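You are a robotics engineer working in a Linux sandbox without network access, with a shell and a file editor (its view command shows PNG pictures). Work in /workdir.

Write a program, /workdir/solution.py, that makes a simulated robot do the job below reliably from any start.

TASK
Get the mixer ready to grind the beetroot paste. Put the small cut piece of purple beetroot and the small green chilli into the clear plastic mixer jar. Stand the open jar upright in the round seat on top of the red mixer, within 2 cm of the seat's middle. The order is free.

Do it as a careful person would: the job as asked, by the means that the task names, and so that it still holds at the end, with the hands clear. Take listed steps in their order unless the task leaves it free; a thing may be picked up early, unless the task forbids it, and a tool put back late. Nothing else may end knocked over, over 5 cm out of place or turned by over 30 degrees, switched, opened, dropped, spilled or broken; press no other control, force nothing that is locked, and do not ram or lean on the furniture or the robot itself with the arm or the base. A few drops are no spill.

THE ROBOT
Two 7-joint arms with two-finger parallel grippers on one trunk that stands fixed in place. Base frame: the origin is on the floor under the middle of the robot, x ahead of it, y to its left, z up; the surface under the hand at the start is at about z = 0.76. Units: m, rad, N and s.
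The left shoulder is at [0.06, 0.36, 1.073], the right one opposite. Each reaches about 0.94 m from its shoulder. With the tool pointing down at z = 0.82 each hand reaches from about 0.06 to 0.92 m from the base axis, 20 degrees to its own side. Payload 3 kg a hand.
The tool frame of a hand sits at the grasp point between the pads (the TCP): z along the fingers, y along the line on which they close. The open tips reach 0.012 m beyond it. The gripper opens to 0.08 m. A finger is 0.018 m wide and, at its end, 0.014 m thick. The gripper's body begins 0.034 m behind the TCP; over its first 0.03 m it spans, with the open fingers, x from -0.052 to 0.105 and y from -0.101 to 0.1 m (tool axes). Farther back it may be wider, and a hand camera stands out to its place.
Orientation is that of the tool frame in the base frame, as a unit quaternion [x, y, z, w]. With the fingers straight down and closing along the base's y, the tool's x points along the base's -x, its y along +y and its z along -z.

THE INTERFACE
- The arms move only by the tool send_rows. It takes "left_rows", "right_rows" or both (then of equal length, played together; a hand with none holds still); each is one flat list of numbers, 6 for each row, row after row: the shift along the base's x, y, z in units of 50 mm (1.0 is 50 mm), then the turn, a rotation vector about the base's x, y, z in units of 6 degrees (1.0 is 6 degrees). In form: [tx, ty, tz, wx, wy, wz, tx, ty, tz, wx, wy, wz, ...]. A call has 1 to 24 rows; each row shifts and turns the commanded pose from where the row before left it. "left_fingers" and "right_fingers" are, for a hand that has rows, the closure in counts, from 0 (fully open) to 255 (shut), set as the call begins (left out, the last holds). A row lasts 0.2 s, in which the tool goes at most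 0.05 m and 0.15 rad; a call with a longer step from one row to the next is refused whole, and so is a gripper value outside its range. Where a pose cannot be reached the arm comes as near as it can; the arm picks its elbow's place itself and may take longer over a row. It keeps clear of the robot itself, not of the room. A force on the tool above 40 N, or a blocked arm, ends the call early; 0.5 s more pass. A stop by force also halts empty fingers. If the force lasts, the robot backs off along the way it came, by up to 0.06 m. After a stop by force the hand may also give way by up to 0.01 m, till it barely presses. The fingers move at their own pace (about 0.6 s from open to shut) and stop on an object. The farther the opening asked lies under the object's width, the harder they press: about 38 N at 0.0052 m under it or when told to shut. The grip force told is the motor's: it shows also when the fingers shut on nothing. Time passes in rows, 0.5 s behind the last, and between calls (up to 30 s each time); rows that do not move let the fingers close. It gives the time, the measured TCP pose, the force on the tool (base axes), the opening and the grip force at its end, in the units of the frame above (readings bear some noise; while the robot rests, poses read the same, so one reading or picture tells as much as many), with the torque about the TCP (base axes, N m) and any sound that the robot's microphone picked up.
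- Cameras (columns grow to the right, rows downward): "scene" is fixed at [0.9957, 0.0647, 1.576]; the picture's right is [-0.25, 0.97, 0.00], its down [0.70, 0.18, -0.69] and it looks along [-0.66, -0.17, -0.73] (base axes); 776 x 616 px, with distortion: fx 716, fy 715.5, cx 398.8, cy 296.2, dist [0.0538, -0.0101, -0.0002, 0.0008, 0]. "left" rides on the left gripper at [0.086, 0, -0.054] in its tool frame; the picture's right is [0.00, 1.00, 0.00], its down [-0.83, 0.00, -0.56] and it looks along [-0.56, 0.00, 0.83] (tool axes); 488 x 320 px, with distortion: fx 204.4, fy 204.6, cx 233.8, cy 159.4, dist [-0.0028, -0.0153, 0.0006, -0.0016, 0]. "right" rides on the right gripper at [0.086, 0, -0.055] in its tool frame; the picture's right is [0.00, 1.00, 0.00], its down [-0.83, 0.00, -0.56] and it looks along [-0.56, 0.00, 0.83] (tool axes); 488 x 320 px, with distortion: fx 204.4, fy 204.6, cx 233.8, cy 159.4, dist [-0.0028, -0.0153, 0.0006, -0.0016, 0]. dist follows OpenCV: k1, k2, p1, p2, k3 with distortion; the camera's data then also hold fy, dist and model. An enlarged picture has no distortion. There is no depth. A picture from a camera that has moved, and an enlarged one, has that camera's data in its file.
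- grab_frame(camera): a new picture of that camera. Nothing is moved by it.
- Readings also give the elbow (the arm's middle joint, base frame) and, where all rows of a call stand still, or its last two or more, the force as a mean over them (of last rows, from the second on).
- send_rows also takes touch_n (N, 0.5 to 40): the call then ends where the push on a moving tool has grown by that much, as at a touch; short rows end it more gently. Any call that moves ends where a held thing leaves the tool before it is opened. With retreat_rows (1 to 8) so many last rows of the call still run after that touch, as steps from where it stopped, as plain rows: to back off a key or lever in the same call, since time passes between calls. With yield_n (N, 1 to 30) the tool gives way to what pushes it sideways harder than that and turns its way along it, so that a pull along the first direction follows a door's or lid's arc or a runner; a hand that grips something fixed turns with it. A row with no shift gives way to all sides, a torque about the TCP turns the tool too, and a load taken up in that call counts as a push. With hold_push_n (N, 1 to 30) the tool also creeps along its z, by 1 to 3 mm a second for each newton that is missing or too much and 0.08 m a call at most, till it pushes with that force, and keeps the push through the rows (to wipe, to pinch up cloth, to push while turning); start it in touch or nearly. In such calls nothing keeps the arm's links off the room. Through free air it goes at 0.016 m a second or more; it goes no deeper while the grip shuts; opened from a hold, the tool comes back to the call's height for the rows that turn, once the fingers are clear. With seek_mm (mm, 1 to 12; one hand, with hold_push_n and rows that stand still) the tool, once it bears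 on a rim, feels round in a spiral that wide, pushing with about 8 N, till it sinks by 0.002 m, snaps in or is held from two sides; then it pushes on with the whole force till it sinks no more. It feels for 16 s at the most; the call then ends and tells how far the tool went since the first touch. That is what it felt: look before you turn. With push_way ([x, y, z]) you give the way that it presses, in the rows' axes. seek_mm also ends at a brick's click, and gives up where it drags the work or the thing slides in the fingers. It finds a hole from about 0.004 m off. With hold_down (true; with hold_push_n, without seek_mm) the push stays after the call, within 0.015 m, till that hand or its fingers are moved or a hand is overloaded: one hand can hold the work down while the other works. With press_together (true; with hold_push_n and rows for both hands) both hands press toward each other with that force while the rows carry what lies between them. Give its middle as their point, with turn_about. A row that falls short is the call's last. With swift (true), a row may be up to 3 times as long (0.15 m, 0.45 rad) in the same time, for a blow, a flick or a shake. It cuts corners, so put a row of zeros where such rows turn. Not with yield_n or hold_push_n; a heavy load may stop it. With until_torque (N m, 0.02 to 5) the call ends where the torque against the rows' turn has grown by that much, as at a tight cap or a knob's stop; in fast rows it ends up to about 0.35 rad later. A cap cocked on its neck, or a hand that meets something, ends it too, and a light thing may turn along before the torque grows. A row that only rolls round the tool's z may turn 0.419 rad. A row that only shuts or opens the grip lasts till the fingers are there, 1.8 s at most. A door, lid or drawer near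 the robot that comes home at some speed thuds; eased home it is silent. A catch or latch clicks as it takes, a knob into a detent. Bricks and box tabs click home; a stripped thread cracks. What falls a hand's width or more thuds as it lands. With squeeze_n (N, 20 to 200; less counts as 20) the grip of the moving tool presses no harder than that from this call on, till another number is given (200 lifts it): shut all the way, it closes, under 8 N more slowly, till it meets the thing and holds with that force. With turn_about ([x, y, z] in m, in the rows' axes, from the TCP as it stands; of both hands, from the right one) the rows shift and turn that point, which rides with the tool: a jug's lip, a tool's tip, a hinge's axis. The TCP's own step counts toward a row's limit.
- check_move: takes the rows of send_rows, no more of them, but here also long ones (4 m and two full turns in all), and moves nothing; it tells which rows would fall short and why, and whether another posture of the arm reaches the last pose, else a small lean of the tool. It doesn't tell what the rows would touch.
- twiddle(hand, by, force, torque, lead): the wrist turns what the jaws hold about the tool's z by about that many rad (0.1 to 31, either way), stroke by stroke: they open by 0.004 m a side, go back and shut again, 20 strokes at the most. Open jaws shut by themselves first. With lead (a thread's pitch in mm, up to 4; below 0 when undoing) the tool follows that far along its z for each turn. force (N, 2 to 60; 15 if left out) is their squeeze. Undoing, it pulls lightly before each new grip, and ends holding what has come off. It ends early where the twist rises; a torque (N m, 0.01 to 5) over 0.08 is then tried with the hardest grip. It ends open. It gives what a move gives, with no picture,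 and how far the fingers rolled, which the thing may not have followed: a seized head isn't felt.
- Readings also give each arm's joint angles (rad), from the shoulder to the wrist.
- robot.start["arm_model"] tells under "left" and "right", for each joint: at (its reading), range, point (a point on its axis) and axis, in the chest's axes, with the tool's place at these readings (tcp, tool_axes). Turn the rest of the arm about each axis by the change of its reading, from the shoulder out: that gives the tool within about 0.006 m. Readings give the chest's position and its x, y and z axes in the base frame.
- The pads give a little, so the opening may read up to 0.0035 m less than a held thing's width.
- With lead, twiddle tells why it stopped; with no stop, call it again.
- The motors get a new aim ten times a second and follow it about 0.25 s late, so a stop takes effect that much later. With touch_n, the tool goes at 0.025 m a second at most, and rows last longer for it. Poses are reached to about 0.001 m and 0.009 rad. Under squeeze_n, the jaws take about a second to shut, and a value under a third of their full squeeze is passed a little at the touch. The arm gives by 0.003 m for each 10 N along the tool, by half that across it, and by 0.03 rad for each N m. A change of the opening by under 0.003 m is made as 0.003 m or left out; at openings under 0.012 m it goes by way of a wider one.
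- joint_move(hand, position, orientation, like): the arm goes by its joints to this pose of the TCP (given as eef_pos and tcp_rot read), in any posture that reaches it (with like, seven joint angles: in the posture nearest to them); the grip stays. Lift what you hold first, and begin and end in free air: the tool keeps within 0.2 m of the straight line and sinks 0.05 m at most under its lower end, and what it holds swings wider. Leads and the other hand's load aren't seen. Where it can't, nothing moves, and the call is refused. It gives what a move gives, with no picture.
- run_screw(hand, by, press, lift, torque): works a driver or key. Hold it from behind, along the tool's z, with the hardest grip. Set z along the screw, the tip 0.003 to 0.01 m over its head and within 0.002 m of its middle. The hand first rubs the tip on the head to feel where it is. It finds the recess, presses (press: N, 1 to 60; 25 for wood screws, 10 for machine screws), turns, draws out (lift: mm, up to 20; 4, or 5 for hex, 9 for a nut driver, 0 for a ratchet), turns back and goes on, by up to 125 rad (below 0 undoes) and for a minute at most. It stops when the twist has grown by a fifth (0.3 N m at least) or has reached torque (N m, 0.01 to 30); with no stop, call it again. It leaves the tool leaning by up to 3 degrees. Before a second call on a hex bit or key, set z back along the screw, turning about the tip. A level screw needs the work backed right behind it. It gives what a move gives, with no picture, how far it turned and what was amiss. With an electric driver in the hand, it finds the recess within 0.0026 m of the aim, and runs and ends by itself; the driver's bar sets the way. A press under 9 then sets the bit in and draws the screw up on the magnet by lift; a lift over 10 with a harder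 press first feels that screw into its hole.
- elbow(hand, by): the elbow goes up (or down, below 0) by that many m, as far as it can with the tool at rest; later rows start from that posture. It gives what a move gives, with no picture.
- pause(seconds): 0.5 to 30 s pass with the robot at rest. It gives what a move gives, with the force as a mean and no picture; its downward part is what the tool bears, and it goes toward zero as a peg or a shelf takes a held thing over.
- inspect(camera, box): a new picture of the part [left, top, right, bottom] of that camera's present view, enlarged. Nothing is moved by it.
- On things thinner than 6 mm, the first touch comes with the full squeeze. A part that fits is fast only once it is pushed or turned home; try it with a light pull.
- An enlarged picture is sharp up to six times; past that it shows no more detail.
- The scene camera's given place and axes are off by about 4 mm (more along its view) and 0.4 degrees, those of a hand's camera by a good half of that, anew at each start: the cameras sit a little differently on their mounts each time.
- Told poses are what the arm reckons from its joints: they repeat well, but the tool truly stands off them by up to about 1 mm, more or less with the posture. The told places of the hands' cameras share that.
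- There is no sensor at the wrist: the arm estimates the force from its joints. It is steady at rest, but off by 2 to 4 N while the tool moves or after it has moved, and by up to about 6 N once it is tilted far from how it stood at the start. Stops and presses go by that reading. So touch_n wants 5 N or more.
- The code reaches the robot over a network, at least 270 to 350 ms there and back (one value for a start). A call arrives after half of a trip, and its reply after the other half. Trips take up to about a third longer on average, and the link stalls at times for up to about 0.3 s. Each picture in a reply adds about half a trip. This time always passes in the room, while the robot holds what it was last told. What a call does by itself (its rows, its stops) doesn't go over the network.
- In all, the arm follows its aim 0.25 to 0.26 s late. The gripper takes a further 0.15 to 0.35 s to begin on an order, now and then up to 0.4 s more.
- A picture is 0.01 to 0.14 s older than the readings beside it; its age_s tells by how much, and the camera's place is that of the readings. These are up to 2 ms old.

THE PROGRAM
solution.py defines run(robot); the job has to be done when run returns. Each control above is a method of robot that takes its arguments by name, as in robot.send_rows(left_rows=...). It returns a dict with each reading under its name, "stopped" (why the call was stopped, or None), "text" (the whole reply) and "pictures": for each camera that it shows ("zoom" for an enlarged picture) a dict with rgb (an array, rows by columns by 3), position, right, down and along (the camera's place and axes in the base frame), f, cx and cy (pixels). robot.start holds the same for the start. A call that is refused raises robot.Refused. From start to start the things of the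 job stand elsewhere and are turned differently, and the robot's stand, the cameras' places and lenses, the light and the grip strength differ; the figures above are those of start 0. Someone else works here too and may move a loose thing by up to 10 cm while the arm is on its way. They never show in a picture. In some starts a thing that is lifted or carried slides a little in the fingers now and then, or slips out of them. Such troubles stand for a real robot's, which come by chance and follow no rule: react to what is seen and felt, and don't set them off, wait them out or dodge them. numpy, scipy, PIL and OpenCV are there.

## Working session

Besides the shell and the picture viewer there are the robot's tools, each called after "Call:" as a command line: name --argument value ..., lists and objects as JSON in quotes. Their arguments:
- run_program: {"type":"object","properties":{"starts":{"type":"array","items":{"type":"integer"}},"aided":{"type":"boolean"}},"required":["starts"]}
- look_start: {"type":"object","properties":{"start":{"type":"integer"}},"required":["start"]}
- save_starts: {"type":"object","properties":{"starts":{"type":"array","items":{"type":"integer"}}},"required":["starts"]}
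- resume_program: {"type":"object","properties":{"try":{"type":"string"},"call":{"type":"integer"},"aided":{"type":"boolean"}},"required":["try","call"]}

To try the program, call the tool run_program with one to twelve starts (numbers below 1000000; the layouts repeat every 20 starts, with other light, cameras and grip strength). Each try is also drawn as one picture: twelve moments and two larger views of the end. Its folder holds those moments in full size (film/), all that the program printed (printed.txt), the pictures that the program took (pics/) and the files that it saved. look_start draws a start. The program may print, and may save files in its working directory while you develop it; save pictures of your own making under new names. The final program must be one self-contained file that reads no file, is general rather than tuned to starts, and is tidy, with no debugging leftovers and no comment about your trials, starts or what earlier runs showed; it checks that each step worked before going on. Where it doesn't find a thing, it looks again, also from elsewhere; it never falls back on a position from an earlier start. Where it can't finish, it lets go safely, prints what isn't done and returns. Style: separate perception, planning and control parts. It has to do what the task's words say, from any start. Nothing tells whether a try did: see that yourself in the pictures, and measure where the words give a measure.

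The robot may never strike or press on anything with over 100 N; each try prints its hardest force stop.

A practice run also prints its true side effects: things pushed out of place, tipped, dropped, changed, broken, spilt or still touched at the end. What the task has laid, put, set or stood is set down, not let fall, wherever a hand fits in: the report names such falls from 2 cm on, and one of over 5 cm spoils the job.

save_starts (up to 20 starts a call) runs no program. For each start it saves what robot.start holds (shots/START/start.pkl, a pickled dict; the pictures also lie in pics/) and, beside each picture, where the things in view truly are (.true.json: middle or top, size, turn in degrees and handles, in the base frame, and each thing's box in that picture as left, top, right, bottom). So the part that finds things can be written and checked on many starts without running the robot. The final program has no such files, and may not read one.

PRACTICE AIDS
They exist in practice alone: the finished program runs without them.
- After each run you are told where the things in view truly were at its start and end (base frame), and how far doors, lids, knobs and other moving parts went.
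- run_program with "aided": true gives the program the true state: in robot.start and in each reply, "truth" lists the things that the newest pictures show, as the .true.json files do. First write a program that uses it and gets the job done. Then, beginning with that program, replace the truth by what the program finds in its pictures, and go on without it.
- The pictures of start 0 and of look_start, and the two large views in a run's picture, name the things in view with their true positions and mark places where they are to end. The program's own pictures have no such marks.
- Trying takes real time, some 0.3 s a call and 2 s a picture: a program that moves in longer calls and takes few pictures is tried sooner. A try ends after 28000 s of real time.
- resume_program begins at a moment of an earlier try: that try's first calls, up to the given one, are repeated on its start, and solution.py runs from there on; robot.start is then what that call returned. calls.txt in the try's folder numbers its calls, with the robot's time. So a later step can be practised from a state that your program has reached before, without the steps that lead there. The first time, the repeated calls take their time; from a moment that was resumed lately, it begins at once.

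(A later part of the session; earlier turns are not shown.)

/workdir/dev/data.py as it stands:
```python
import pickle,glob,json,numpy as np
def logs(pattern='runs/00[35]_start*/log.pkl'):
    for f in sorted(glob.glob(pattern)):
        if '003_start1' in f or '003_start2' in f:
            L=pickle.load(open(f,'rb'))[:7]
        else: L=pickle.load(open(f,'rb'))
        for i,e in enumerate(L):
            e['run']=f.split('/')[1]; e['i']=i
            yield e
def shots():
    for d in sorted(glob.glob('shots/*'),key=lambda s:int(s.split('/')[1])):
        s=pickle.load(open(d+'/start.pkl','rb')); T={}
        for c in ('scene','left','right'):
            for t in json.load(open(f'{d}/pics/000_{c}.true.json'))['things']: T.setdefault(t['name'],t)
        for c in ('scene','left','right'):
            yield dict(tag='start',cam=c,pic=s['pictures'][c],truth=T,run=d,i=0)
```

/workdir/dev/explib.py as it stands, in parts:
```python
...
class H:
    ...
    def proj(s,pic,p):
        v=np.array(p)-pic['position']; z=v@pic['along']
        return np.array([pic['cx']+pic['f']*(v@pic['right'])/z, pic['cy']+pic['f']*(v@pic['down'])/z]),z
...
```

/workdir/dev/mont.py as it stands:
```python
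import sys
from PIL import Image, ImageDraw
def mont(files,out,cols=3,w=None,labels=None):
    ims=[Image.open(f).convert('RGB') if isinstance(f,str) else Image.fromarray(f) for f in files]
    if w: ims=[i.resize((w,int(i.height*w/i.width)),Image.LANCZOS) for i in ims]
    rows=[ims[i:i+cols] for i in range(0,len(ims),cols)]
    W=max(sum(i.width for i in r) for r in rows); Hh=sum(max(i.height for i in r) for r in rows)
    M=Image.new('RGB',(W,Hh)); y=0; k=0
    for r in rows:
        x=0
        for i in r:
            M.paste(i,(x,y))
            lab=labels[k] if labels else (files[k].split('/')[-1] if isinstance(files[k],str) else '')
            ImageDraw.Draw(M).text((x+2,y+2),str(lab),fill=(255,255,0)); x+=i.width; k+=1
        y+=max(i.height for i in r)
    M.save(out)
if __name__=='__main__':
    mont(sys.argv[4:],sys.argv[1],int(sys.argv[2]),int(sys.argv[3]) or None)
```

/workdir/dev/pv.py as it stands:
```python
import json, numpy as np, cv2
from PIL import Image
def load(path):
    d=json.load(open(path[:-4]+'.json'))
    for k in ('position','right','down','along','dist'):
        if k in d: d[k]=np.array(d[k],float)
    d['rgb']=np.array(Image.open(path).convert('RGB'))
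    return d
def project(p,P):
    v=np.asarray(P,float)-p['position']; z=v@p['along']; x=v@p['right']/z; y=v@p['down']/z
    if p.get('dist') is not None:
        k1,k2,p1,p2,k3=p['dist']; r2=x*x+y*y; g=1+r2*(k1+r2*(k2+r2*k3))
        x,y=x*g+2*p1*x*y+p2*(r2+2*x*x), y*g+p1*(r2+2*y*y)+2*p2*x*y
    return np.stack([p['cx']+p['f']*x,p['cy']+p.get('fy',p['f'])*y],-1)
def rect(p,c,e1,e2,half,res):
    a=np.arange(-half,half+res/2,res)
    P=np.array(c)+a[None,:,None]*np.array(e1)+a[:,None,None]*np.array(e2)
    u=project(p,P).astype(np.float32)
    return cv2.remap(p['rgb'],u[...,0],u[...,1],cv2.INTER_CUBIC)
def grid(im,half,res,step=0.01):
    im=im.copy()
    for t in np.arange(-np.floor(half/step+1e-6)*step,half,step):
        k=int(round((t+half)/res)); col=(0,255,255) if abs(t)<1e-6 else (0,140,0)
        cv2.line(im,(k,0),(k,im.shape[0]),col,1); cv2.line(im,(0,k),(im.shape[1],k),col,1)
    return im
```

View /workdir/out/a.png

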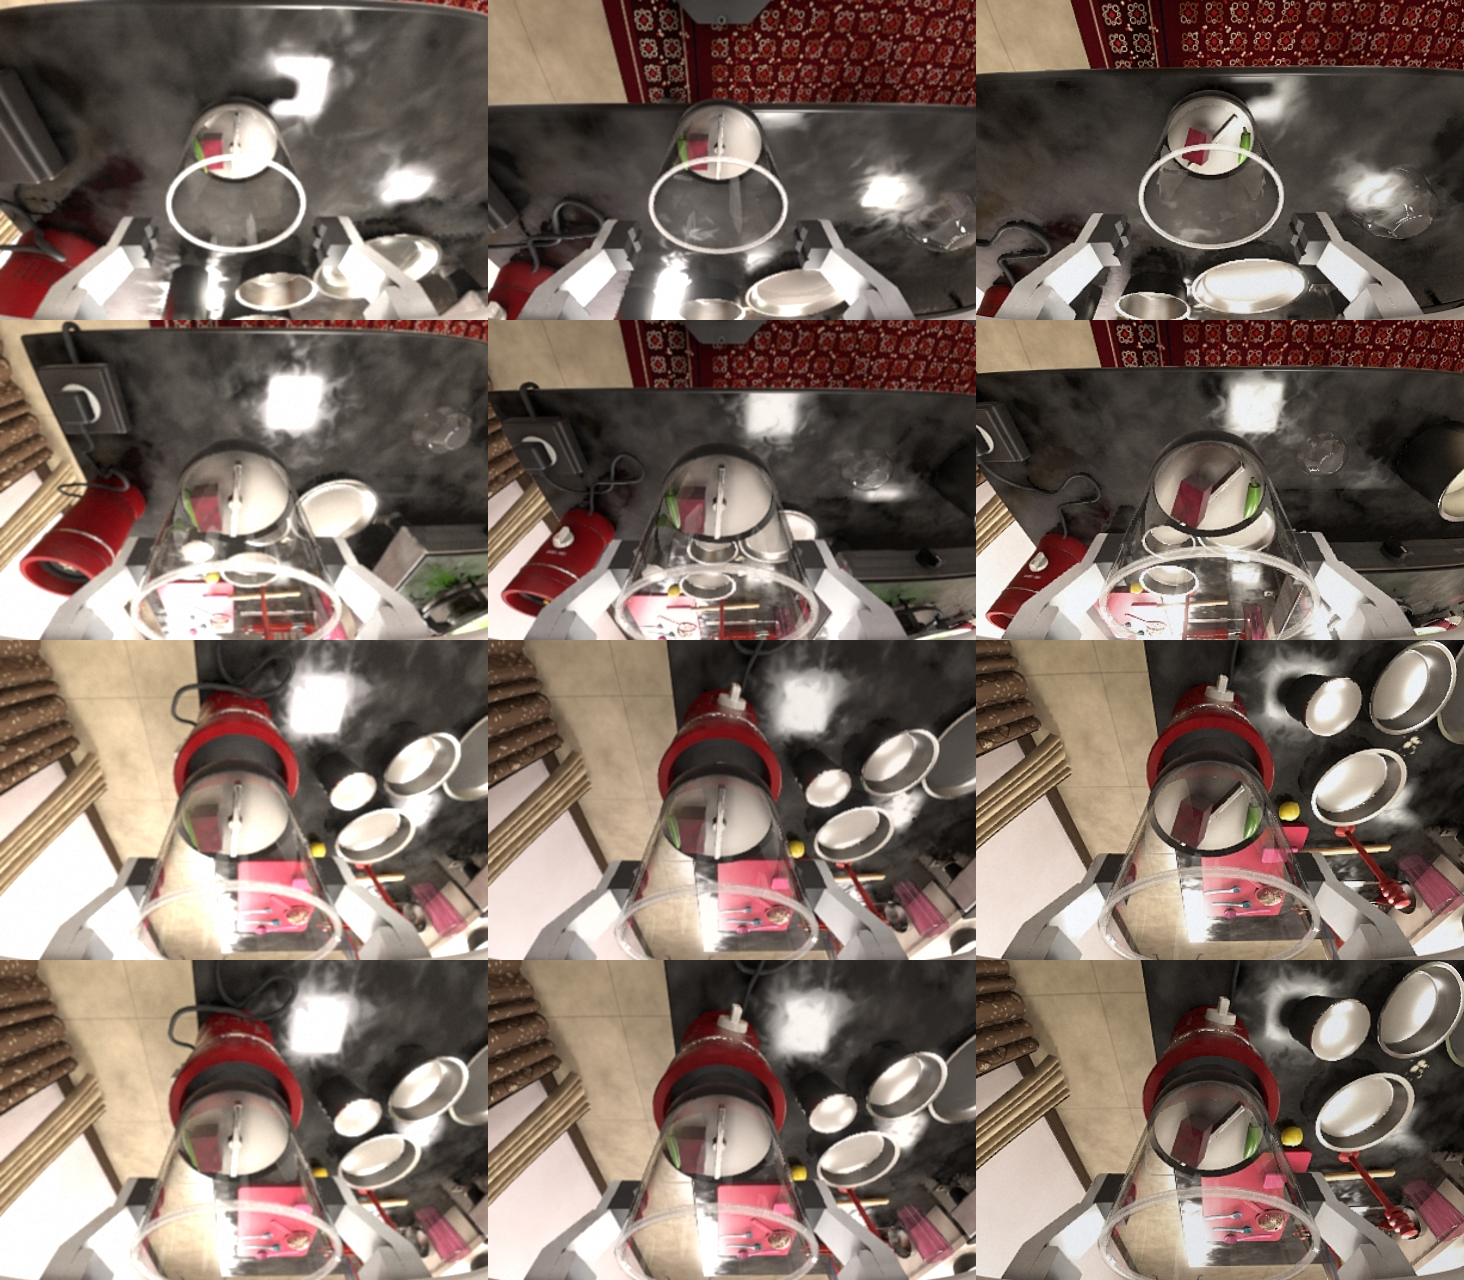

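```bash
cd /workdir; mkdir -p src; cat > src/a_head.py <<'E'
"""Put the beetroot piece and the chilli into the mixer jar and stand the jar in the mixer's seat.

Perception turns pictures into places, planning chooses hands and poses, control moves one
hand, and the job ties them together, checking each step by sight and feel.
"""
from dataclasses import dataclass

import cv2
import numpy as np
from scipy.optimize import least_squares
from scipy.spatial.transform import Rotation

# ======================================================================================
# Sizes of the things and of the robot (m)
# ======================================================================================

UP = np.array([0.0, 0.0, 1.0])
COUNTER_Z = 0.76
WORK_AREA = ((0.20, 0.95), (-0.55, 0.45))

JAR_RADIUS = 0.0375
RIM_RADIUS = 0.0365        # middle line of the pale bead round the jar's mouth
RIM_HEIGHT = 0.0835        # of that line, over the jar's foot
JAR_HEIGHT = 0.085
FLOOR_RADIUS = 0.035       # steel floor inside the jar
FLOOR_HEIGHT = 0.013

MIXER_HEIGHT = 0.17
MIXER_RADIUS = 0.066       # with its knob
COLLAR_INNER = 0.043       # flat red collar round the seat
COLLAR_OUTER = 0.0505
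SEAT_DEPTH = 0.02

FULL_OPENING = 0.08
TIP_REACH = 0.012          # finger tips beyond the TCP
BODY_BACK = 0.034          # gripper body behind the TCP
BODY_X = (-0.052, 0.105)
BODY_Y = 0.101
CAMERA_OUT = 0.086         # hand camera from the tool's axis


@dataclass(frozen=True)
class Food:
    name: str
    colour: str
    length: float
    width: float
    height: float
    area: tuple            # least and greatest outline seen from any side, m^2
    tip_gap: float         # finger tips over the surface while gripping


BEETROOT = Food("beetroot piece", "purple", 0.026, 0.017, 0.016, (1.3e-4, 9.5e-4), 0.004)
CHILLI = Food("green chilli", "green", 0.034, 0.009, 0.009, (0.5e-4, 4.2e-4), 0.0005)
FOODS = (BEETROOT, CHILLI)


def unit(vector):
    return vector / np.linalg.norm(vector, axis=-1, keepdims=True)


def flat_distance(a, b):
    return float(np.hypot(a[0] - b[0], a[1] - b[1]))


def at_height(point, z):
    return np.array([point[0], point[1], z])


def tilt_of(axis):
    """Angle of a unit vector from the vertical, in degrees."""
    return float(np.degrees(np.arccos(np.clip(axis[2], -1.0, 1.0))))


E
cat > src/b_perception.py <<'E'
# ======================================================================================
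# Perception
# ======================================================================================

class View:
    """A picture with its camera's geometry and the colour maps that the finders use."""

    def __init__(self, picture, shift=(0.0, 0.0, 0.0)):
        self.eye = np.asarray(picture["position"], float) + shift
        self.axes = np.array([picture["right"], picture["down"], picture["along"]], float)
        self.focal = float(picture["f"])
        self.matrix = np.array([[self.focal, 0.0, picture["cx"]],
                                [0.0, picture.get("fy", self.focal), picture["cy"]],
                                [0.0, 0.0, 1.0]])
        self.distortion = np.asarray(picture.get("dist", np.zeros(5)), float)
        rgb = self._without_cast(np.asarray(picture["rgb"], np.float32))
        self.height, self.width = rgb.shape[:2]
        self.light = np.sqrt(rgb.mean(axis=2) / 255.0)
        red, green, blue = cv2.split(cv2.GaussianBlur(rgb, (0, 0), 0.7))
        rival = np.maximum(red, blue)
        self.red = (red - green) / (red + green + 16.0) - np.maximum(green - blue, 0.0) / (green + blue + 16.0)
        self.colours = {"purple": self.red, "green": (green - rival) / (green + rival + 16.0)}

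    @staticmethod
    def _without_cast(rgb):
        """Scale the channels so that the nearly grey parts of the picture become grey."""
        pixels = rgb[::3, ::3].reshape(-1, 3)
        high, low = pixels.max(axis=1), pixels.min(axis=1)
        greyish = pixels[(high > 30) & (high < 235) & (high - low < 0.25 * high)]
        if len(greyish) < 200:
            return rgb
        cast = np.median(greyish / greyish.mean(axis=1, keepdims=True), axis=0)
        return rgb / cast

    def depth(self, points):
        return (np.asarray(points) - self.eye) @ self.axes[2]

    def project(self, points):
        """Pixels of points in the base frame; far outside the picture for those out of view."""
        local = (np.asarray(points) - self.eye) @ self.axes.T
        depth = np.maximum(local[..., 2], 1e-6)
        x, y = local[..., 0] / depth, local[..., 1] / depth
        k1, k2, p1, p2, k3 = self.distortion
        r2 = x * x + y * y
        gain = 1.0 + r2 * (k1 + r2 * (k2 + r2 * k3))
        bent = np.stack([x * gain + 2 * p1 * x * y + p2 * (r2 + 2 * x * x),
                         y * gain + p1 * (r2 + 2 * y * y) + 2 * p2 * x * y], axis=-1)
        pixels = bent * np.diag(self.matrix)[:2] + self.matrix[:2, 2]
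        return np.where((r2 < 3.0)[..., None], pixels, -1000.0)

    def sees(self, points):
        pixels = self.project(points)
        return np.all((pixels >= 0) & (pixels <= (self.width - 1, self.height - 1)), axis=-1)

    def on_level(self, pixels, z):
        """Where the lines of sight through pixels meet the level plane at height z."""
        pixels = np.asarray(pixels, float).reshape(-1, 1, 2)
        plain = cv2.undistortPoints(pixels, self.matrix, self.distortion)[:, 0]
        rays = np.column_stack([plain, np.ones(len(plain))]) @ self.axes
        return self.eye + rays * (z - self.eye[2]) / np.minimum(rays[:, 2:], -1e-6)

    def sample(self, image, points):
        """Values of a map of this picture at a two-dimensional array of points."""
        pixels = self.project(points).astype(np.float32)
        return cv2.remap(image, pixels[..., 0], pixels[..., 1], cv2.INTER_LINEAR,
                         borderMode=cv2.BORDER_REPLICATE)


class TopView:
    """A map of a picture, redrawn on a level plane as if seen from straight above."""

    STEP = 0.001
    BORDER = 60

    def __init__(self, view, image, z, area):
        pad = self.BORDER * self.STEP
        xs, ys = (np.arange(low - pad, high + pad, self.STEP) for low, high in area)
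        points = np.stack(np.meshgrid(xs, ys, [z], indexing="ij"), axis=-1)[:, :, 0]
        self.image = view.sample(image, points) * view.sees(points)
        self.points = points[self.BORDER:-self.BORDER, self.BORDER:-self.BORDER]

    def at(self, radius, angle):
        """For every point, the value found at this radius and angle from it."""
        rows, columns = self.points.shape[:2]
        row = self.BORDER + int(round(radius * np.cos(angle) / self.STEP))
        column = self.BORDER + int(round(radius * np.sin(angle) / self.STEP))
        return self.image[row:row + rows, column:column + columns]

    def peaks(self, score, least, count=3):
        """The best places of a score map, well apart, best first."""
        score = cv2.GaussianBlur(score.astype(np.float32), (0, 0), 0.8)
        found = []
        while len(found) < count and score.max() >= least:
            row, column = np.unravel_index(score.argmax(), score.shape)
            found.append(self.points[row, column].copy())
            cv2.circle(score, (int(column), int(row)), 40, 0.0, -1)
        return found


def area_round(point, reach):
    return tuple((middle - reach, middle + reach) for middle in point[:2])


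@dataclass
class Circle:
    centre: np.ndarray
    axis: np.ndarray
    support: float         # share of the probed outline that lies on the fitted circle


def spokes(axis, count):
    """Unit vectors all round an axis."""
    first = unit(np.cross([0.0, 1.0, 0.0], axis))
    angles = np.linspace(0.0, 2 * np.pi, count, endpoint=False)[:, None]
    return np.cos(angles) * first + np.sin(angles) * np.cross(axis, first)


def fit_circle(view, points, radii, centre, axis, free):
    """Fit circles of known radii about one centre to the lines of sight through points.

    free is 2 for the place at a known height, 3 for the height too, 5 for the tilt too.
    Returns the centre, the axis and by how much each line of sight misses.
    """
    rays = unit(points - view.eye)

    def pose(change):
        change = np.concatenate([change, np.zeros(5 - free)])
        return centre + change[:3], unit(axis + 20.0 * np.array([change[3], change[4], 0.0]))

    def misses(change):
        middle, normal = pose(change)
        hits = view.eye + rays * (((middle - view.eye) @ normal) / (rays @ normal))[:, None] - middle
        outward = unit(hits)
        across = unit(np.cross(np.cross(normal, outward), rays))
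        return (np.linalg.norm(hits, axis=1) - radii) * np.abs(np.sum(outward * across, axis=1))

    change = least_squares(misses, np.zeros(free), loss="cauchy", f_scale=0.0004, x_scale=0.001).x
    return (*pose(change), np.abs(misses(change)))


def trace_circle(view, probe, centre, axis, free):
    """Refine a circle: probe its outline in narrowing windows and fit it to what is found."""
    support = 0.0
    for window, freedom in ((0.006, min(free, 3)), (0.004, free), (0.002, free)):
        points, radii, probed = probe(view, centre, axis, window)
        if len(points) < 15:
            return Circle(centre, axis, 0.0)
        centre, axis, misses = fit_circle(view, points, radii, centre, axis, freedom)
        tolerance = max(0.0006, 0.6 * view.depth(centre) / view.focal)
        support = float(np.sum(misses < tolerance)) / probed
    return Circle(centre, axis, support)


def probe_edge(view, image, centre, radius, directions, window, least):
    """Points where a map rises most steeply outward, near a circle."""
    step, span = 0.0002, 5
    offsets = np.arange(-window - span * step, window + (span + 0.5) * step, step)
    lines = centre + directions[:, None] * (radius + offsets)[None, :, None]
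    profiles = view.sample(image, lines)
    rise = profiles[:, 2 * span:] - profiles[:, :-2 * span]
    rise = cv2.GaussianBlur(rise, (9, 1), 2.0, sigmaY=0.1)
    best = rise.argmax(axis=1)
    points = lines[np.arange(len(lines)), best + span]
    good = (rise.max(axis=1) > least) & (best > 0) & (best < rise.shape[1] - 1) & view.sees(points)
    return points[good]


# ---- the jar -------------------------------------------------------------------------

def spot_rims(view, z, area=WORK_AREA):
    """Places where a thin pale ring of the size of the jar's mouth lies at height z."""
    top = TopView(view, view.light, z, area)
    angles = np.linspace(0.0, 2 * np.pi, 40, endpoint=False)
    score = 0.0
    for angle in angles:
        beside = np.maximum(top.at(RIM_RADIUS - 0.0045, angle), top.at(RIM_RADIUS + 0.0045, angle))
        score = score + np.clip((top.at(RIM_RADIUS, angle) - beside) / 0.08, 0.0, 1.0)
    return top.peaks(score / len(angles), least=0.42)


def probe_rim(view, centre, axis, window):
    """Points on the middle line of the rim's bead, which is paler than both its sides."""
    step, span = 0.0002, 14
    outward = spokes(axis, 90)
    ring = centre + RIM_RADIUS * outward
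    across = unit(np.cross(np.cross(axis, outward), ring - view.eye))
    offsets = np.arange(-window - span * step, window + (span + 0.5) * step, step)
    profiles = view.sample(view.light, ring[:, None] + across[:, None] * offsets[None, :, None]) ** 2
    points = []
    for start, direction, profile in zip(ring, across, profiles):
        ridge = profile[span:-span] - np.maximum(profile[:-2 * span], profile[2 * span:])
        peak = int(ridge.argmax()) + span
        if ridge.max() < 0.03 or not view.sees(start):
            continue
        flanks = []
        for side in (-1, 1):
            slope = profile[peak + side * np.arange(span + 1)]
            flanks.append(side * np.sum(np.clip((slope - slope[-1]) / (slope[0] - slope[-1]), 0.0, 1.0)))
        points.append(start + direction * (offsets[peak] + step * sum(flanks) / 2))
    return np.array(points), RIM_RADIUS, len(ring)


def measure_rim(view, near, reach):
    """The jar's rim within reach of a guess, or None."""
    for guess in spot_rims(view, near[2], area_round(near, reach)):
        rim = trace_circle(view, probe_rim, guess, UP, free=3)
        if rim.support > 0.5 and abs(rim.centre[2] - near[2]) < 0.012:
            return rim
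    return None


def probe_floor(view, centre, axis, window):
    """Points where the jar's pale floor ends against its dark foot."""
    outward = spokes(axis, 90)
    points = probe_edge(view, -view.light, centre, FLOOR_RADIUS, outward, window, least=0.04)
    return points, FLOOR_RADIUS, len(outward)


# ---- the mixer -----------------------------------------------------------------------

def spot_seats(view, area=WORK_AREA):
    """Places where a red collar of the mixer's size surrounds a dark hollow."""
    top = TopView(view, np.clip((view.red - 0.2) / 0.2, 0.0, 1.0), COUNTER_Z + MIXER_HEIGHT, area)
    toward_eye = unit(view.eye[:2] - top.points[..., :2])
    angles = np.linspace(0.0, 2 * np.pi, 32, endpoint=False)
    collar = inner_edge = outer_edge = 0.0
    for angle in angles:
        nearness = (toward_eye @ (np.cos(angle), np.sin(angle))) * np.pi / len(angles)
        red = top.at((COLLAR_INNER + COLLAR_OUTER) / 2, angle)
        collar = collar + red / len(angles)
        inner_edge = inner_edge + np.maximum(nearness, 0.0) * red * (1.0 - top.at(COLLAR_INNER - 0.004, angle))
        outer_edge = outer_edge - np.minimum(nearness, 0.0) * red * (1.0 - top.at(COLLAR_OUTER + 0.004, angle))
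    return top.peaks(collar ** 2 * inner_edge * (1.0 + outer_edge) / 2, least=0.35)


def probe_collar(view, centre, axis, window, near_half=False):
    """Points on those edges of the collar behind which no red wall shows."""
    outward = spokes(axis, 120)
    sight = view.eye - centre
    nearness = outward @ sight
    inner = outward[nearness > 0.0]
    outer = outward[nearness < 0.7 * COLLAR_OUTER]
    if near_half:
        outer = outer[outer @ sight > 0.0]
    inside = probe_edge(view, view.red, centre, COLLAR_INNER, inner, window, least=0.08)
    outside = probe_edge(view, -view.red, centre, COLLAR_OUTER, outer, window, least=0.08)
    radii = np.repeat([COLLAR_INNER, COLLAR_OUTER], [len(inside), len(outside)])
    return np.vstack([inside, outside]), radii, len(inner) + len(outer)


def measure_collar(view, near, reach):
    """The top of the mixer's collar within reach of a guess, or None."""
    for guess in spot_seats(view, area_round(near, reach)):
        collar = trace_circle(view, probe_collar, guess, UP, free=3)
        if collar.support > 0.55 and abs(collar.centre[2] - guess[2]) < 0.012:
            return collar
    return None


def track_collar(view, collar):
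    """The collar again, from the half that shows beside a jar held over it, or None."""
    def probe(*arguments):
        return probe_collar(*arguments, near_half=True)

    again = trace_circle(view, probe, collar.centre, UP, free=2)
    return again if again.support > 0.5 else None


# ---- the food ------------------------------------------------------------------------

@dataclass
class Patch:
    centre: np.ndarray
    heading: float         # of the long side, in degrees
    length: float
    width: float
    area: float
    contrast: float


def colour_patches(view, food, z, least=0.10):
    """Patches of the food's colour and size that stand out from what is round them."""
    colour = view.colours[food.colour]
    count, labels, boxes, middles = cv2.connectedComponentsWithStats((colour > least).astype(np.uint8))
    patches = []
    for label in range(1, count):
        left, top, width, height, size = boxes[label]
        if size < 10 or left == 0 or top == 0 or left + width == view.width or top + height == view.height:
            continue
        middle = view.on_level(middles[label], z)[0]
        pixel = view.depth(middle) / view.focal
        if not food.area[0] < size * pixel ** 2 < 3 * food.area[1]:
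            continue
        margin = int(0.008 / pixel) + 3
        corner = np.array([max(left - margin, 0), max(top - margin, 0)])
        part = np.s_[corner[1]:top + height + margin, corner[0]:left + width + margin]
        values, blob = colour[part], labels[part] == label
        strength = np.percentile(values[blob], 75)
        core = blob & (values > 0.5 * strength)
        distance = cv2.distanceTransform((~core).astype(np.uint8), cv2.DIST_L2, 3)
        round_it = values[(distance > margin / 2) & (distance <= margin)]
        area = core.sum() * pixel ** 2
        if not food.area[0] < area < food.area[1] or round_it.size == 0:
            continue
        points = view.on_level(np.argwhere(core)[:, ::-1] + corner, z)
        spread, directions = np.linalg.eigh(np.cov(points[:, :2].T))
        across, along = np.sqrt(12.0 * np.maximum(spread, 0.0))
        heading = np.degrees(np.arctan2(directions[1, 1], directions[0, 1]))
        contrast = strength - max(np.percentile(round_it, 75), 0.0)
        patches.append(Patch(points.mean(axis=0), float(heading), along, across, area, float(contrast)))
    return patches


E
cat > dev/t1.py <<'E'
import sys,time; sys.path.insert(0,'dev')
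exec(open('src/a_head.py').read()+open('src/b_perception.py').read())
from data import *
np.set_printoptions(precision=1,suppress=True)
for e in shots():
    if e['cam']!='scene': continue
    t=time.time(); v=View(e['pic']); T=e['truth']
    J=np.array(T['mixer jar']['centre']); S=np.array(T['mixer seat']['top'])
    r=spot_rims(v,COUNTER_Z+RIM_HEIGHT); s=spot_seats(v)
    out=[e['run'],'jar',[int(flat_distance(x,J)*1000) for x in r],'seat',[int(flat_distance(x,S)*1000) for x in s]]
    for f in FOODS:
        P=np.array(T[f.name]['centre'])
        ps=[p for p in colour_patches(v,f,0.771) if 0.2<p.centre[0]<0.95 and -0.55<p.centre[1]<0.45]
        ps.sort(key=lambda p:-p.contrast)
        out+= [f.colour,[(int(flat_distance(p.centre,P)*1000),int(p.area*1e6),round(p.contrast,2)) for p in ps[:4]]]
    print(*out,round(time.time()-t,1))
E
python3 dev/t1.py
```

```text
shots/0 jar [10] seat [10] purple [(660, 687, 0.2), (11, 186, 0.19), (429, 597, -0.02)] green [(8, 192, 0.14)] 0.7
shots/1 jar [14] seat [5] purple [(586, 131, 0.36), (12, 476, 0.27), (290, 149, 0.24), (321, 302, 0.14)] green [(11, 164, 0.18)] 0.6
shots/2 jar [3] seat [5] purple [(17, 761, 0.17)] green [(4, 153, 0.14)] 0.6
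shots/3 jar [8] seat [6] purple [(546, 155, 0.46), (514, 145, 0.45), (416, 141, 0.44), (354, 142, 0.44)] green [(9, 105, 0.13)] 0.6
shots/4 jar [4] seat [5] purple [(275, 376, 0.34), (6, 349, 0.29)] green [(10, 152, 0.16)] 0.6
shots/5 jar [4] seat [2] purple [(9, 846, 0.32), (525, 641, 0.14)] green [(6, 277, 0.16)] 0.5
shots/6 jar [8] seat [4] purple [(13, 357, 0.35), (270, 162, 0.19), (321, 150, -0.24)] green [(9, 161, 0.16)] 0.5
shots/7 jar [5] seat [7] purple [(9, 643, 0.23), (641, 131, 0.1), (657, 234, 0.08), (704, 576, 0.07)] green [(7, 230, 0.15)] 0.5
shots/8 jar [10] seat [7] purple [(722, 162, 0.37), (10, 414, 0.32)] green [(12, 130, 0.17), (321, 391, 0.04)] 0.6
shots/9 jar [12] seat [12] purple [(13, 710, 0.32), (339, 217, 0.2), (376, 271, 0.09)] green [(12, 217, 0.17), (249, 141, 0.05)] 0.5
shots/10 jar [4] seat [2] purple [(504, 164, 0.39), (385, 152, 0.38), (366, 144, 0.37), (304, 147, 0.37)] green [(4, 119, 0.14), (299, 136, 0.05), (296, 61, 0.02)] 0.5
shots/11 jar [7] seat [5] purple [(146, 305, 0.23), (4, 536, 0.19), (394, 440, 0.18), (322, 167, 0.14)] green [(4, 169, 0.18)] 0.5
shots/12 jar [13] seat [10] purple [(4, 228, 0.22), (434, 790, -0.08)] green [(9, 149, 0.15)] 0.6
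shots/13 jar [10] seat [7] purple [(8, 460, 0.3)] green [(5, 201, 0.15), (274, 68, 0.04)] 0.6
shots/14 jar [7] seat [4] purple [(6, 672, 0.34), (582, 323, 0.25), (55, 181, 0.22), (571, 318, 0.1)] green [(5, 268, 0.16)] 0.5
shots/15 jar [9] seat [4] purple [(8, 577, 0.22), (681, 333, 0.08)] green [(9, 213, 0.15)] 0.5
shots/16 jar [9] seat [9] purple [(10, 409, 0.36), (68, 254, 0.19), (342, 278, 0.1)] green [(10, 182, 0.15)] 0.5
shots/17 jar [11] seat [11] purple [(7, 559, 0.32), (697, 207, 0.09)] green [(8, 223, 0.15)] 0.5
shots/18 jar [2] seat [1] purple [(6, 478, 0.23)] green [(2, 131, 0.15)] 0.5
shots/19 jar [7] seat [6] purple [(9, 497, 0.28), (707, 146, 0.11), (736, 424, 0.09)] green [(11, 158, 0.14), (354, 202, 0.14)] 0.5
```

```bash
cd /workdir; python3 - <<'E'
s=open('src/b_perception.py').read()
s=s.replace("""        rival = np.maximum(red, blue)
        self.red = (red - green) / (red + green + 16.0) - np.maximum(green - blue, 0.0) / (green + blue + 16.0)
        self.colours = {"purple": self.red, "green": (green - rival) / (green + rival + 16.0)}
""","""        red_over_green = (red - green) / (red + green + 16.0)
        green_over_blue = (green - blue) / (green + blue + 16.0)
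        self.red = red_over_green - np.maximum(green_over_blue, 0.0)
        self.colours = {"purple": self.red, "green": np.minimum(-2.0 * red_over_green, green_over_blue)}
""")
open('src/b_perception.py','w').write(s)
E
cat > dev/t2.py <<'E'
import sys,time; sys.path.insert(0,'dev')
exec(open('src/a_head.py').read()+open('src/b_perception.py').read())
from data import *
np.set_printoptions(precision=1,suppress=True,linewidth=200)
E=list(logs())
def Rtool(p):
    y=unit(np.array(p['right'])*[1,1,0]); return np.array([np.cross(y,-UP),y,-UP]).T
for r in sorted({e['run'] for e in E})[:]:
    L=[e for e in E if e['run']==r]
    if len(L)<10: continue
    print(r)
    cal={}
    a,b=L[0],L[1]
    J=at_height(a['truth']['mixer jar']['centre'],COUNTER_Z+RIM_HEIGHT)
    m=[measure_rim(View(x['pic']),J,0.05) for x in (a,b)]
    R=[Rtool(x['pic']) for x in (a,b)]
    d=np.linalg.solve((R[1]-R[0])[:2,:2],(m[0].centre-m[1].centre)[:2]); d=np.array([*d,-(J[2]-(m[0].centre[2]+m[1].centre[2])/2)])
    print('  left d',d*1000,end=' rim:')
    for e in L:
        if e['cam']=='left' and e['tag'] in('jar0','jar90','jar_held','jar_held_low','after') and e['i']<12:
            v=View(e['pic'],Rtool(e['pic'])@d); J=at_height(e['truth']['mixer jar']['centre'],COUNTER_Z+RIM_HEIGHT)
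            c=measure_rim(v,J,0.05); print((c.centre-J)*1000 if c else None, round(c.support,2) if c else '',end=' ')
    print()
    for f in FOODS:
        print('  ',f.colour,end=' ')
        for tag in ('piece_high','piece_mid','piece_low','piece_at'):
            es=[e for e in L if e['tag']==tag]; e=es[0] if f is BEETROOT else es[-1]
            v=View(e['pic'],Rtool(e['pic'])@d); P=np.array(e['truth'][f.name]['centre'])
            ps=[p for p in colour_patches(v,f,P[2]) if flat_distance(p.centre,P)<0.03]
            print([f"{(p.centre-P)[:2]*1000} h{p.heading%180:.0f} {p.length*1000:.0f}x{p.width*1000:.0f} a{p.area*1e6:.0f} c{p.contrast:.2f}" for p in ps],end=' ')
        print()
    print('   right',end=' ')
    for e in L:
        if e['cam']!='right': continue
        v=View(e['pic']); J=np.array(e['truth']['mixer jar']['centre']); S=np.array(e['truth']['mixer seat']['top'])+[0,0,0.02]
        if e['tag'] in('jar0','jar_low','done'):
            G=J+[0,0,RIM_HEIGHT-0.0425]; c=measure_rim(v,G,0.05); 
            t=trace_circle(v,probe_rim,c.centre,UP,5)
            print(e['tag'],(c.centre-G)*1000,round(c.support,2),'t',round(tilt_of(t.axis),1),end=' ')
        if e['tag'] in('jar_up','seat_hover','seat_low'):
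            G=J+[0,0,FLOOR_HEIGHT-0.0425]; c=trace_circle(v,probe_floor,G+[0.002,-0.002,0.002],UP,3); print('floor',(c.centre-G)*1000,round(c.support,2),end=' ')
        if e['tag'] in('seat_hover','seat_low'):
            c=track_collar(v,Circle(S+[0.003,0.002,0],UP,1)); print('col',((c.centre-S)*1000,round(c.support,2)) if c else None,end=' ')
    print()
import pv
v=View(pv.load('runs/002_start0/pics/002_right.png')); c=measure_collar(v,np.array([0.626,-0.253,0.93]),0.1); print(c.centre*1000,c.support)
E
python3 dev/t2.py | sed 's/array//g' | cut -c1-420 | head -31
```

```text
003_start0
  left d [-1.7  1.2  2.8] rim:[0.  1.2 0. ] 0.9 [ 0.   1.2 -0. ] 1.0 [-0.2  1.2 -0.1] 0.86 [-0.3  1.2 -0.2] 0.69 
   purple ['[1.6 0.1] h91 24x17 a405 c0.23'] ['[0.6 2.3] h88 23x14 a294 c0.18'] ['[0.6 1.8] h94 28x15 a317 c0.35'] ['[ 0.4 -4.2] h90 44x15 a407 c0.26'] 
   green ['[-0.1  0.1] h96 25x6 a151 c0.27'] ['[0.4 0. ] h94 25x7 a154 c0.32'] ['[0.7 0.1] h94 25x7 a155 c0.37'] ['[ 0.3 -1.9] h96 25x7 a116 c0.37'] 
   right jar0 [1.5 0.7 2.9] 0.93 t 0.1 jar_low [1.3 0.9 2.4] 1.0 t 0.2 floor [1.4 0.6 1.4] 0.71 floor [ 0.5 -0.2  1.3] 0.68 col (([2.9, 0.8, 0. ]), 0.58) floor [ 1.  -0.2  2. ] 0.66 col (([2.8, 0.6, 0. ]), 0.61) done [1.8 0.2 2.8] 0.96 t 0.3 
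005_start10
  left d [-2.7  1.   3.3] rim:[1.2 0.3 0. ] 0.76 [1.2 0.3 0. ] 1.0 [ 1.4  0.2 -0.3] 0.77 [ 1.4  0.3 -0.1] 0.68 
   purple ['[ 2.6 -0.4] h94 24x17 a408 c0.24'] ['[1.9 0.9] h92 24x13 a283 c0.22'] ['[ 1.8 -0.6] h90 30x14 a334 c0.39'] ['[ 2.1 -5.7] h89 44x14 a417 c0.27'] 
   green ['[0.7 0.8] h93 24x5 a131 c0.24'] ['[ 1.2 -1.4] h91 24x6 a144 c0.32'] ['[ 1.1 -1.4] h92 24x7 a137 c0.36'] ['[ 1.6 -4.2] h96 25x8 a127 c0.34'] 
   right jar0 [-0.3 -1.9 -3.1] 0.76 t 0.2 jar_low [-0.4 -1.7 -3.1] 0.76 t 0.3 floor [-1.2 -2.6 -3.3] 0.64 floor [-1.2 -1.8 -3.4] 0.73 col None floor [-1.1 -1.7 -3.9] 0.72 col None done [-0.5 -1.6 -2.8] 0.97 t 0.4 
005_start3
  left d [-3.6  0.8  3.4] rim:[-0.7  0.9  0.1] 0.92 [-0.7  0.9 -0.1] 0.99 [-0.5  0.8 -0.3] 0.87 [-0.4  0.9 -0.3] 0.68 
   purple ['[0.5 0.7] h93 25x16 a404 c0.26'] ['[-0.   1.6] h93 24x14 a312 c0.22'] ['[0.1 0.4] h91 30x15 a343 c0.37'] ['[ 0.1 -6.3] h90 42x14 a401 c0.30'] 
   green ['[-1.4  1.9] h93 24x6 a147 c0.25'] ['[-1.2  2.1] h105 30x8 a229 c0.31'] ['[-1.8  3.2] h104 31x8 a184 c0.33'] ['[-2.2  2.7] h105 35x6 a135 c0.34'] 
   right jar0 [ 0.9  0.5 -0.6] 0.89 t 0.7 jar_low [ 1.5  0.7 -0.7] 0.92 t 0.5 floor [ 0.2  0.6 -1.4] 0.64 floor [-0.2  0.4 -0.8] 0.76 col None floor [-0.4 -0.3 -0.5] 0.76 col None done [ 0.7  0.3 -0.7] 0.92 t 0.4 
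005_start4
  left d [-0.6  3.6  1.8] rim:[-0.5  0.6  0. ] 0.93 [-0.5  0.6 -0. ] 0.99 [-0.7  0.6  0.1] 0.87 [-0.5  0.6 -0. ] 0.67 
   purple ['[1.6 0.1] h91 24x17 a401 c0.23'] ['[0.4 1.9] h92 25x14 a327 c0.24'] ['[ 0.3 -0. ] h91 31x15 a359 c0.42'] ['[ 0.4 -6.2] h87 44x15 a405 c0.30'] 
   green ['[-1.1  1.4] h93 25x6 a147 c0.29'] ['[-0.5 -0.8] h91 26x7 a160 c0.34'] ['[-0.4 -0.3] h91 27x8 a161 c0.39'] ['[  0.4 -10.3] h96 40x8 a210 c0.26'] 
   right jar0 [-1.1 -0.5  0.9] 0.92 t 0.1 jar_low [-1.1 -0.5  0.9] 0.99 t 0.1 floor [-2.9 -1.1  1.1] 0.71 floor [-2.7 -1.4  0.8] 0.63 col (([ 0. , -0.2,  0. ]), 0.52) floor [-2.7 -1.3  0.6] 0.67 col (([-0.3, -0.3,  0. ]), 0.52) done [-1.1 -1.   1. ] 0.92 t 0.2 
005_start5
  left d [-1.   2.1  2.1] rim:[ 0.7  0.4 -0.1] 0.78 [0.7 0.4 0.1] 1.0 [ 0.7  0.6 -0. ] 0.71 
   purple ['[ 2.8 -0.6] h97 24x17 a414 c0.24'] ['[1.4 1.3] h88 26x14 a332 c0.22'] ['[ 0.3 -0.9] h97 32x16 a402 c0.28'] ['[-1.  -8.5] h85 45x15 a416 c0.26'] 
   green ['[0.3 0.7] h94 24x5 a136 c0.25'] ['[ 0.7 -0.6] h93 26x7 a172 c0.33'] ['[ 0.6 -0.6] h93 25x8 a160 c0.38'] ['[ 0.3 -3.7] h95 24x8 a115 c0.36'] 
   right jar0 [-0.1 -2.8  3.2] 0.79 t 0.1 jar_low [-0.4 -2.6  3. ] 0.7 t 0.7 floor [-2.5 -4.4  3.9] 0.66 floor [-2.2 -4.1  3.7] 0.58 col (([ 0.8, -2.6,  0. ]), 0.59) floor [-3.1 -4.2  4.1] 0.61 col (([ 0.6, -2.8,  0. ]), 0.63) done [-0.3 -2.9  3.3] 0.98 t 0.4 
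005_start6
  left d [1.1 0.3 1.9] rim:[-0.5 -0.4  0.1] 0.91 [-0.5 -0.4 -0.1] 0.99 [-0.8 -0.3 -0.1] 0.84 [-0.9 -0.2 -0.2] 0.69 
   purple ['[ 1.8 -0.7] h91 23x17 a400 c0.25'] ['[-0.1  0.2] h92 25x14 a304 c0.22'] ['[-0.2 -1.5] h91 31x14 a350 c0.38'] ['[-0.2 -6.3] h91 44x15 a420 c0.29'] 
   green ['[0.4 0.2] h95 24x6 a158 c0.27'] ['[ 0.  -0.9] h94 26x7 a169 c0.35'] ['[-0.  -1.5] h95 26x8 a161 c0.37'] ['[ 0.4 -4.3] h95 25x7 a118 c0.35'] 
   right jar0 [ 2.6 -2.  -0.5] 0.92 t 0.3 jar_low [ 3.  -1.8 -0.5] 1.0 t 0.4 floor [ 1.3 -2.7  0.4] 0.69 floor [ 1.5 -2.8 -0.3] 0.66 col None floor [ 1.7 -2.9 -0.4] 0.67 col None done [ 1.9 -2.2 -0.4] 0.93 t 0.4 
005_start7
```

```bash
cd /workdir; cat > dev/t3.py <<'E'
import sys,time; sys.path.insert(0,'dev')
exec(open('src/a_head.py').read()+open('src/b_perception.py').read())
from data import *
from mont import mont
E=list(logs()); ims=[]
for r in ('005_start5','005_start6','005_start10'):
    e=[e for e in E if e['run']==r and e['tag']=='seat_hover'][0]
    v=View(e['pic']); J=np.array(e['truth']['mixer jar']['centre']); S=np.array(e['truth']['mixer seat']['top'])+[0,0,0.02]
    G=J+[0,0,FLOOR_HEIGHT-0.0425]; c=trace_circle(v,probe_floor,G,UP,3)
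    k=trace_circle(v,lambda *a:probe_collar(*a,near_half=True),S,UP,2)
    x0,y0,sc=160,65,3
    im=cv2.resize(e['pic']['rgb'][y0:y0+165,x0:x0+160],None,fx=sc,fy=sc,interpolation=cv2.INTER_CUBIC)
    def draw(P,col):
        for u in v.project(P): cv2.circle(im,(int((u[0]-x0+.5)*sc),int((u[1]-y0+.5)*sc)),1,col,-1)
    draw(c.centre+FLOOR_RADIUS*spokes(UP,40),(0,128,255)); draw(probe_floor(v,c.centre,UP,0.002)[0],(0,255,0))
    draw(probe_collar(v,k.centre,UP,0.002,True)[0],(255,255,0)); draw(k.centre+COLLAR_INNER*spokes(UP,40),(0,255,255))
    ims.append(im)
mont(ims,'out/a.png',3)
E
python3 dev/t3.py;  python3 dev/t2.py | tail -1
```

```text
[ 629.1 -252.4  929.8] 0.5588235294117647
```

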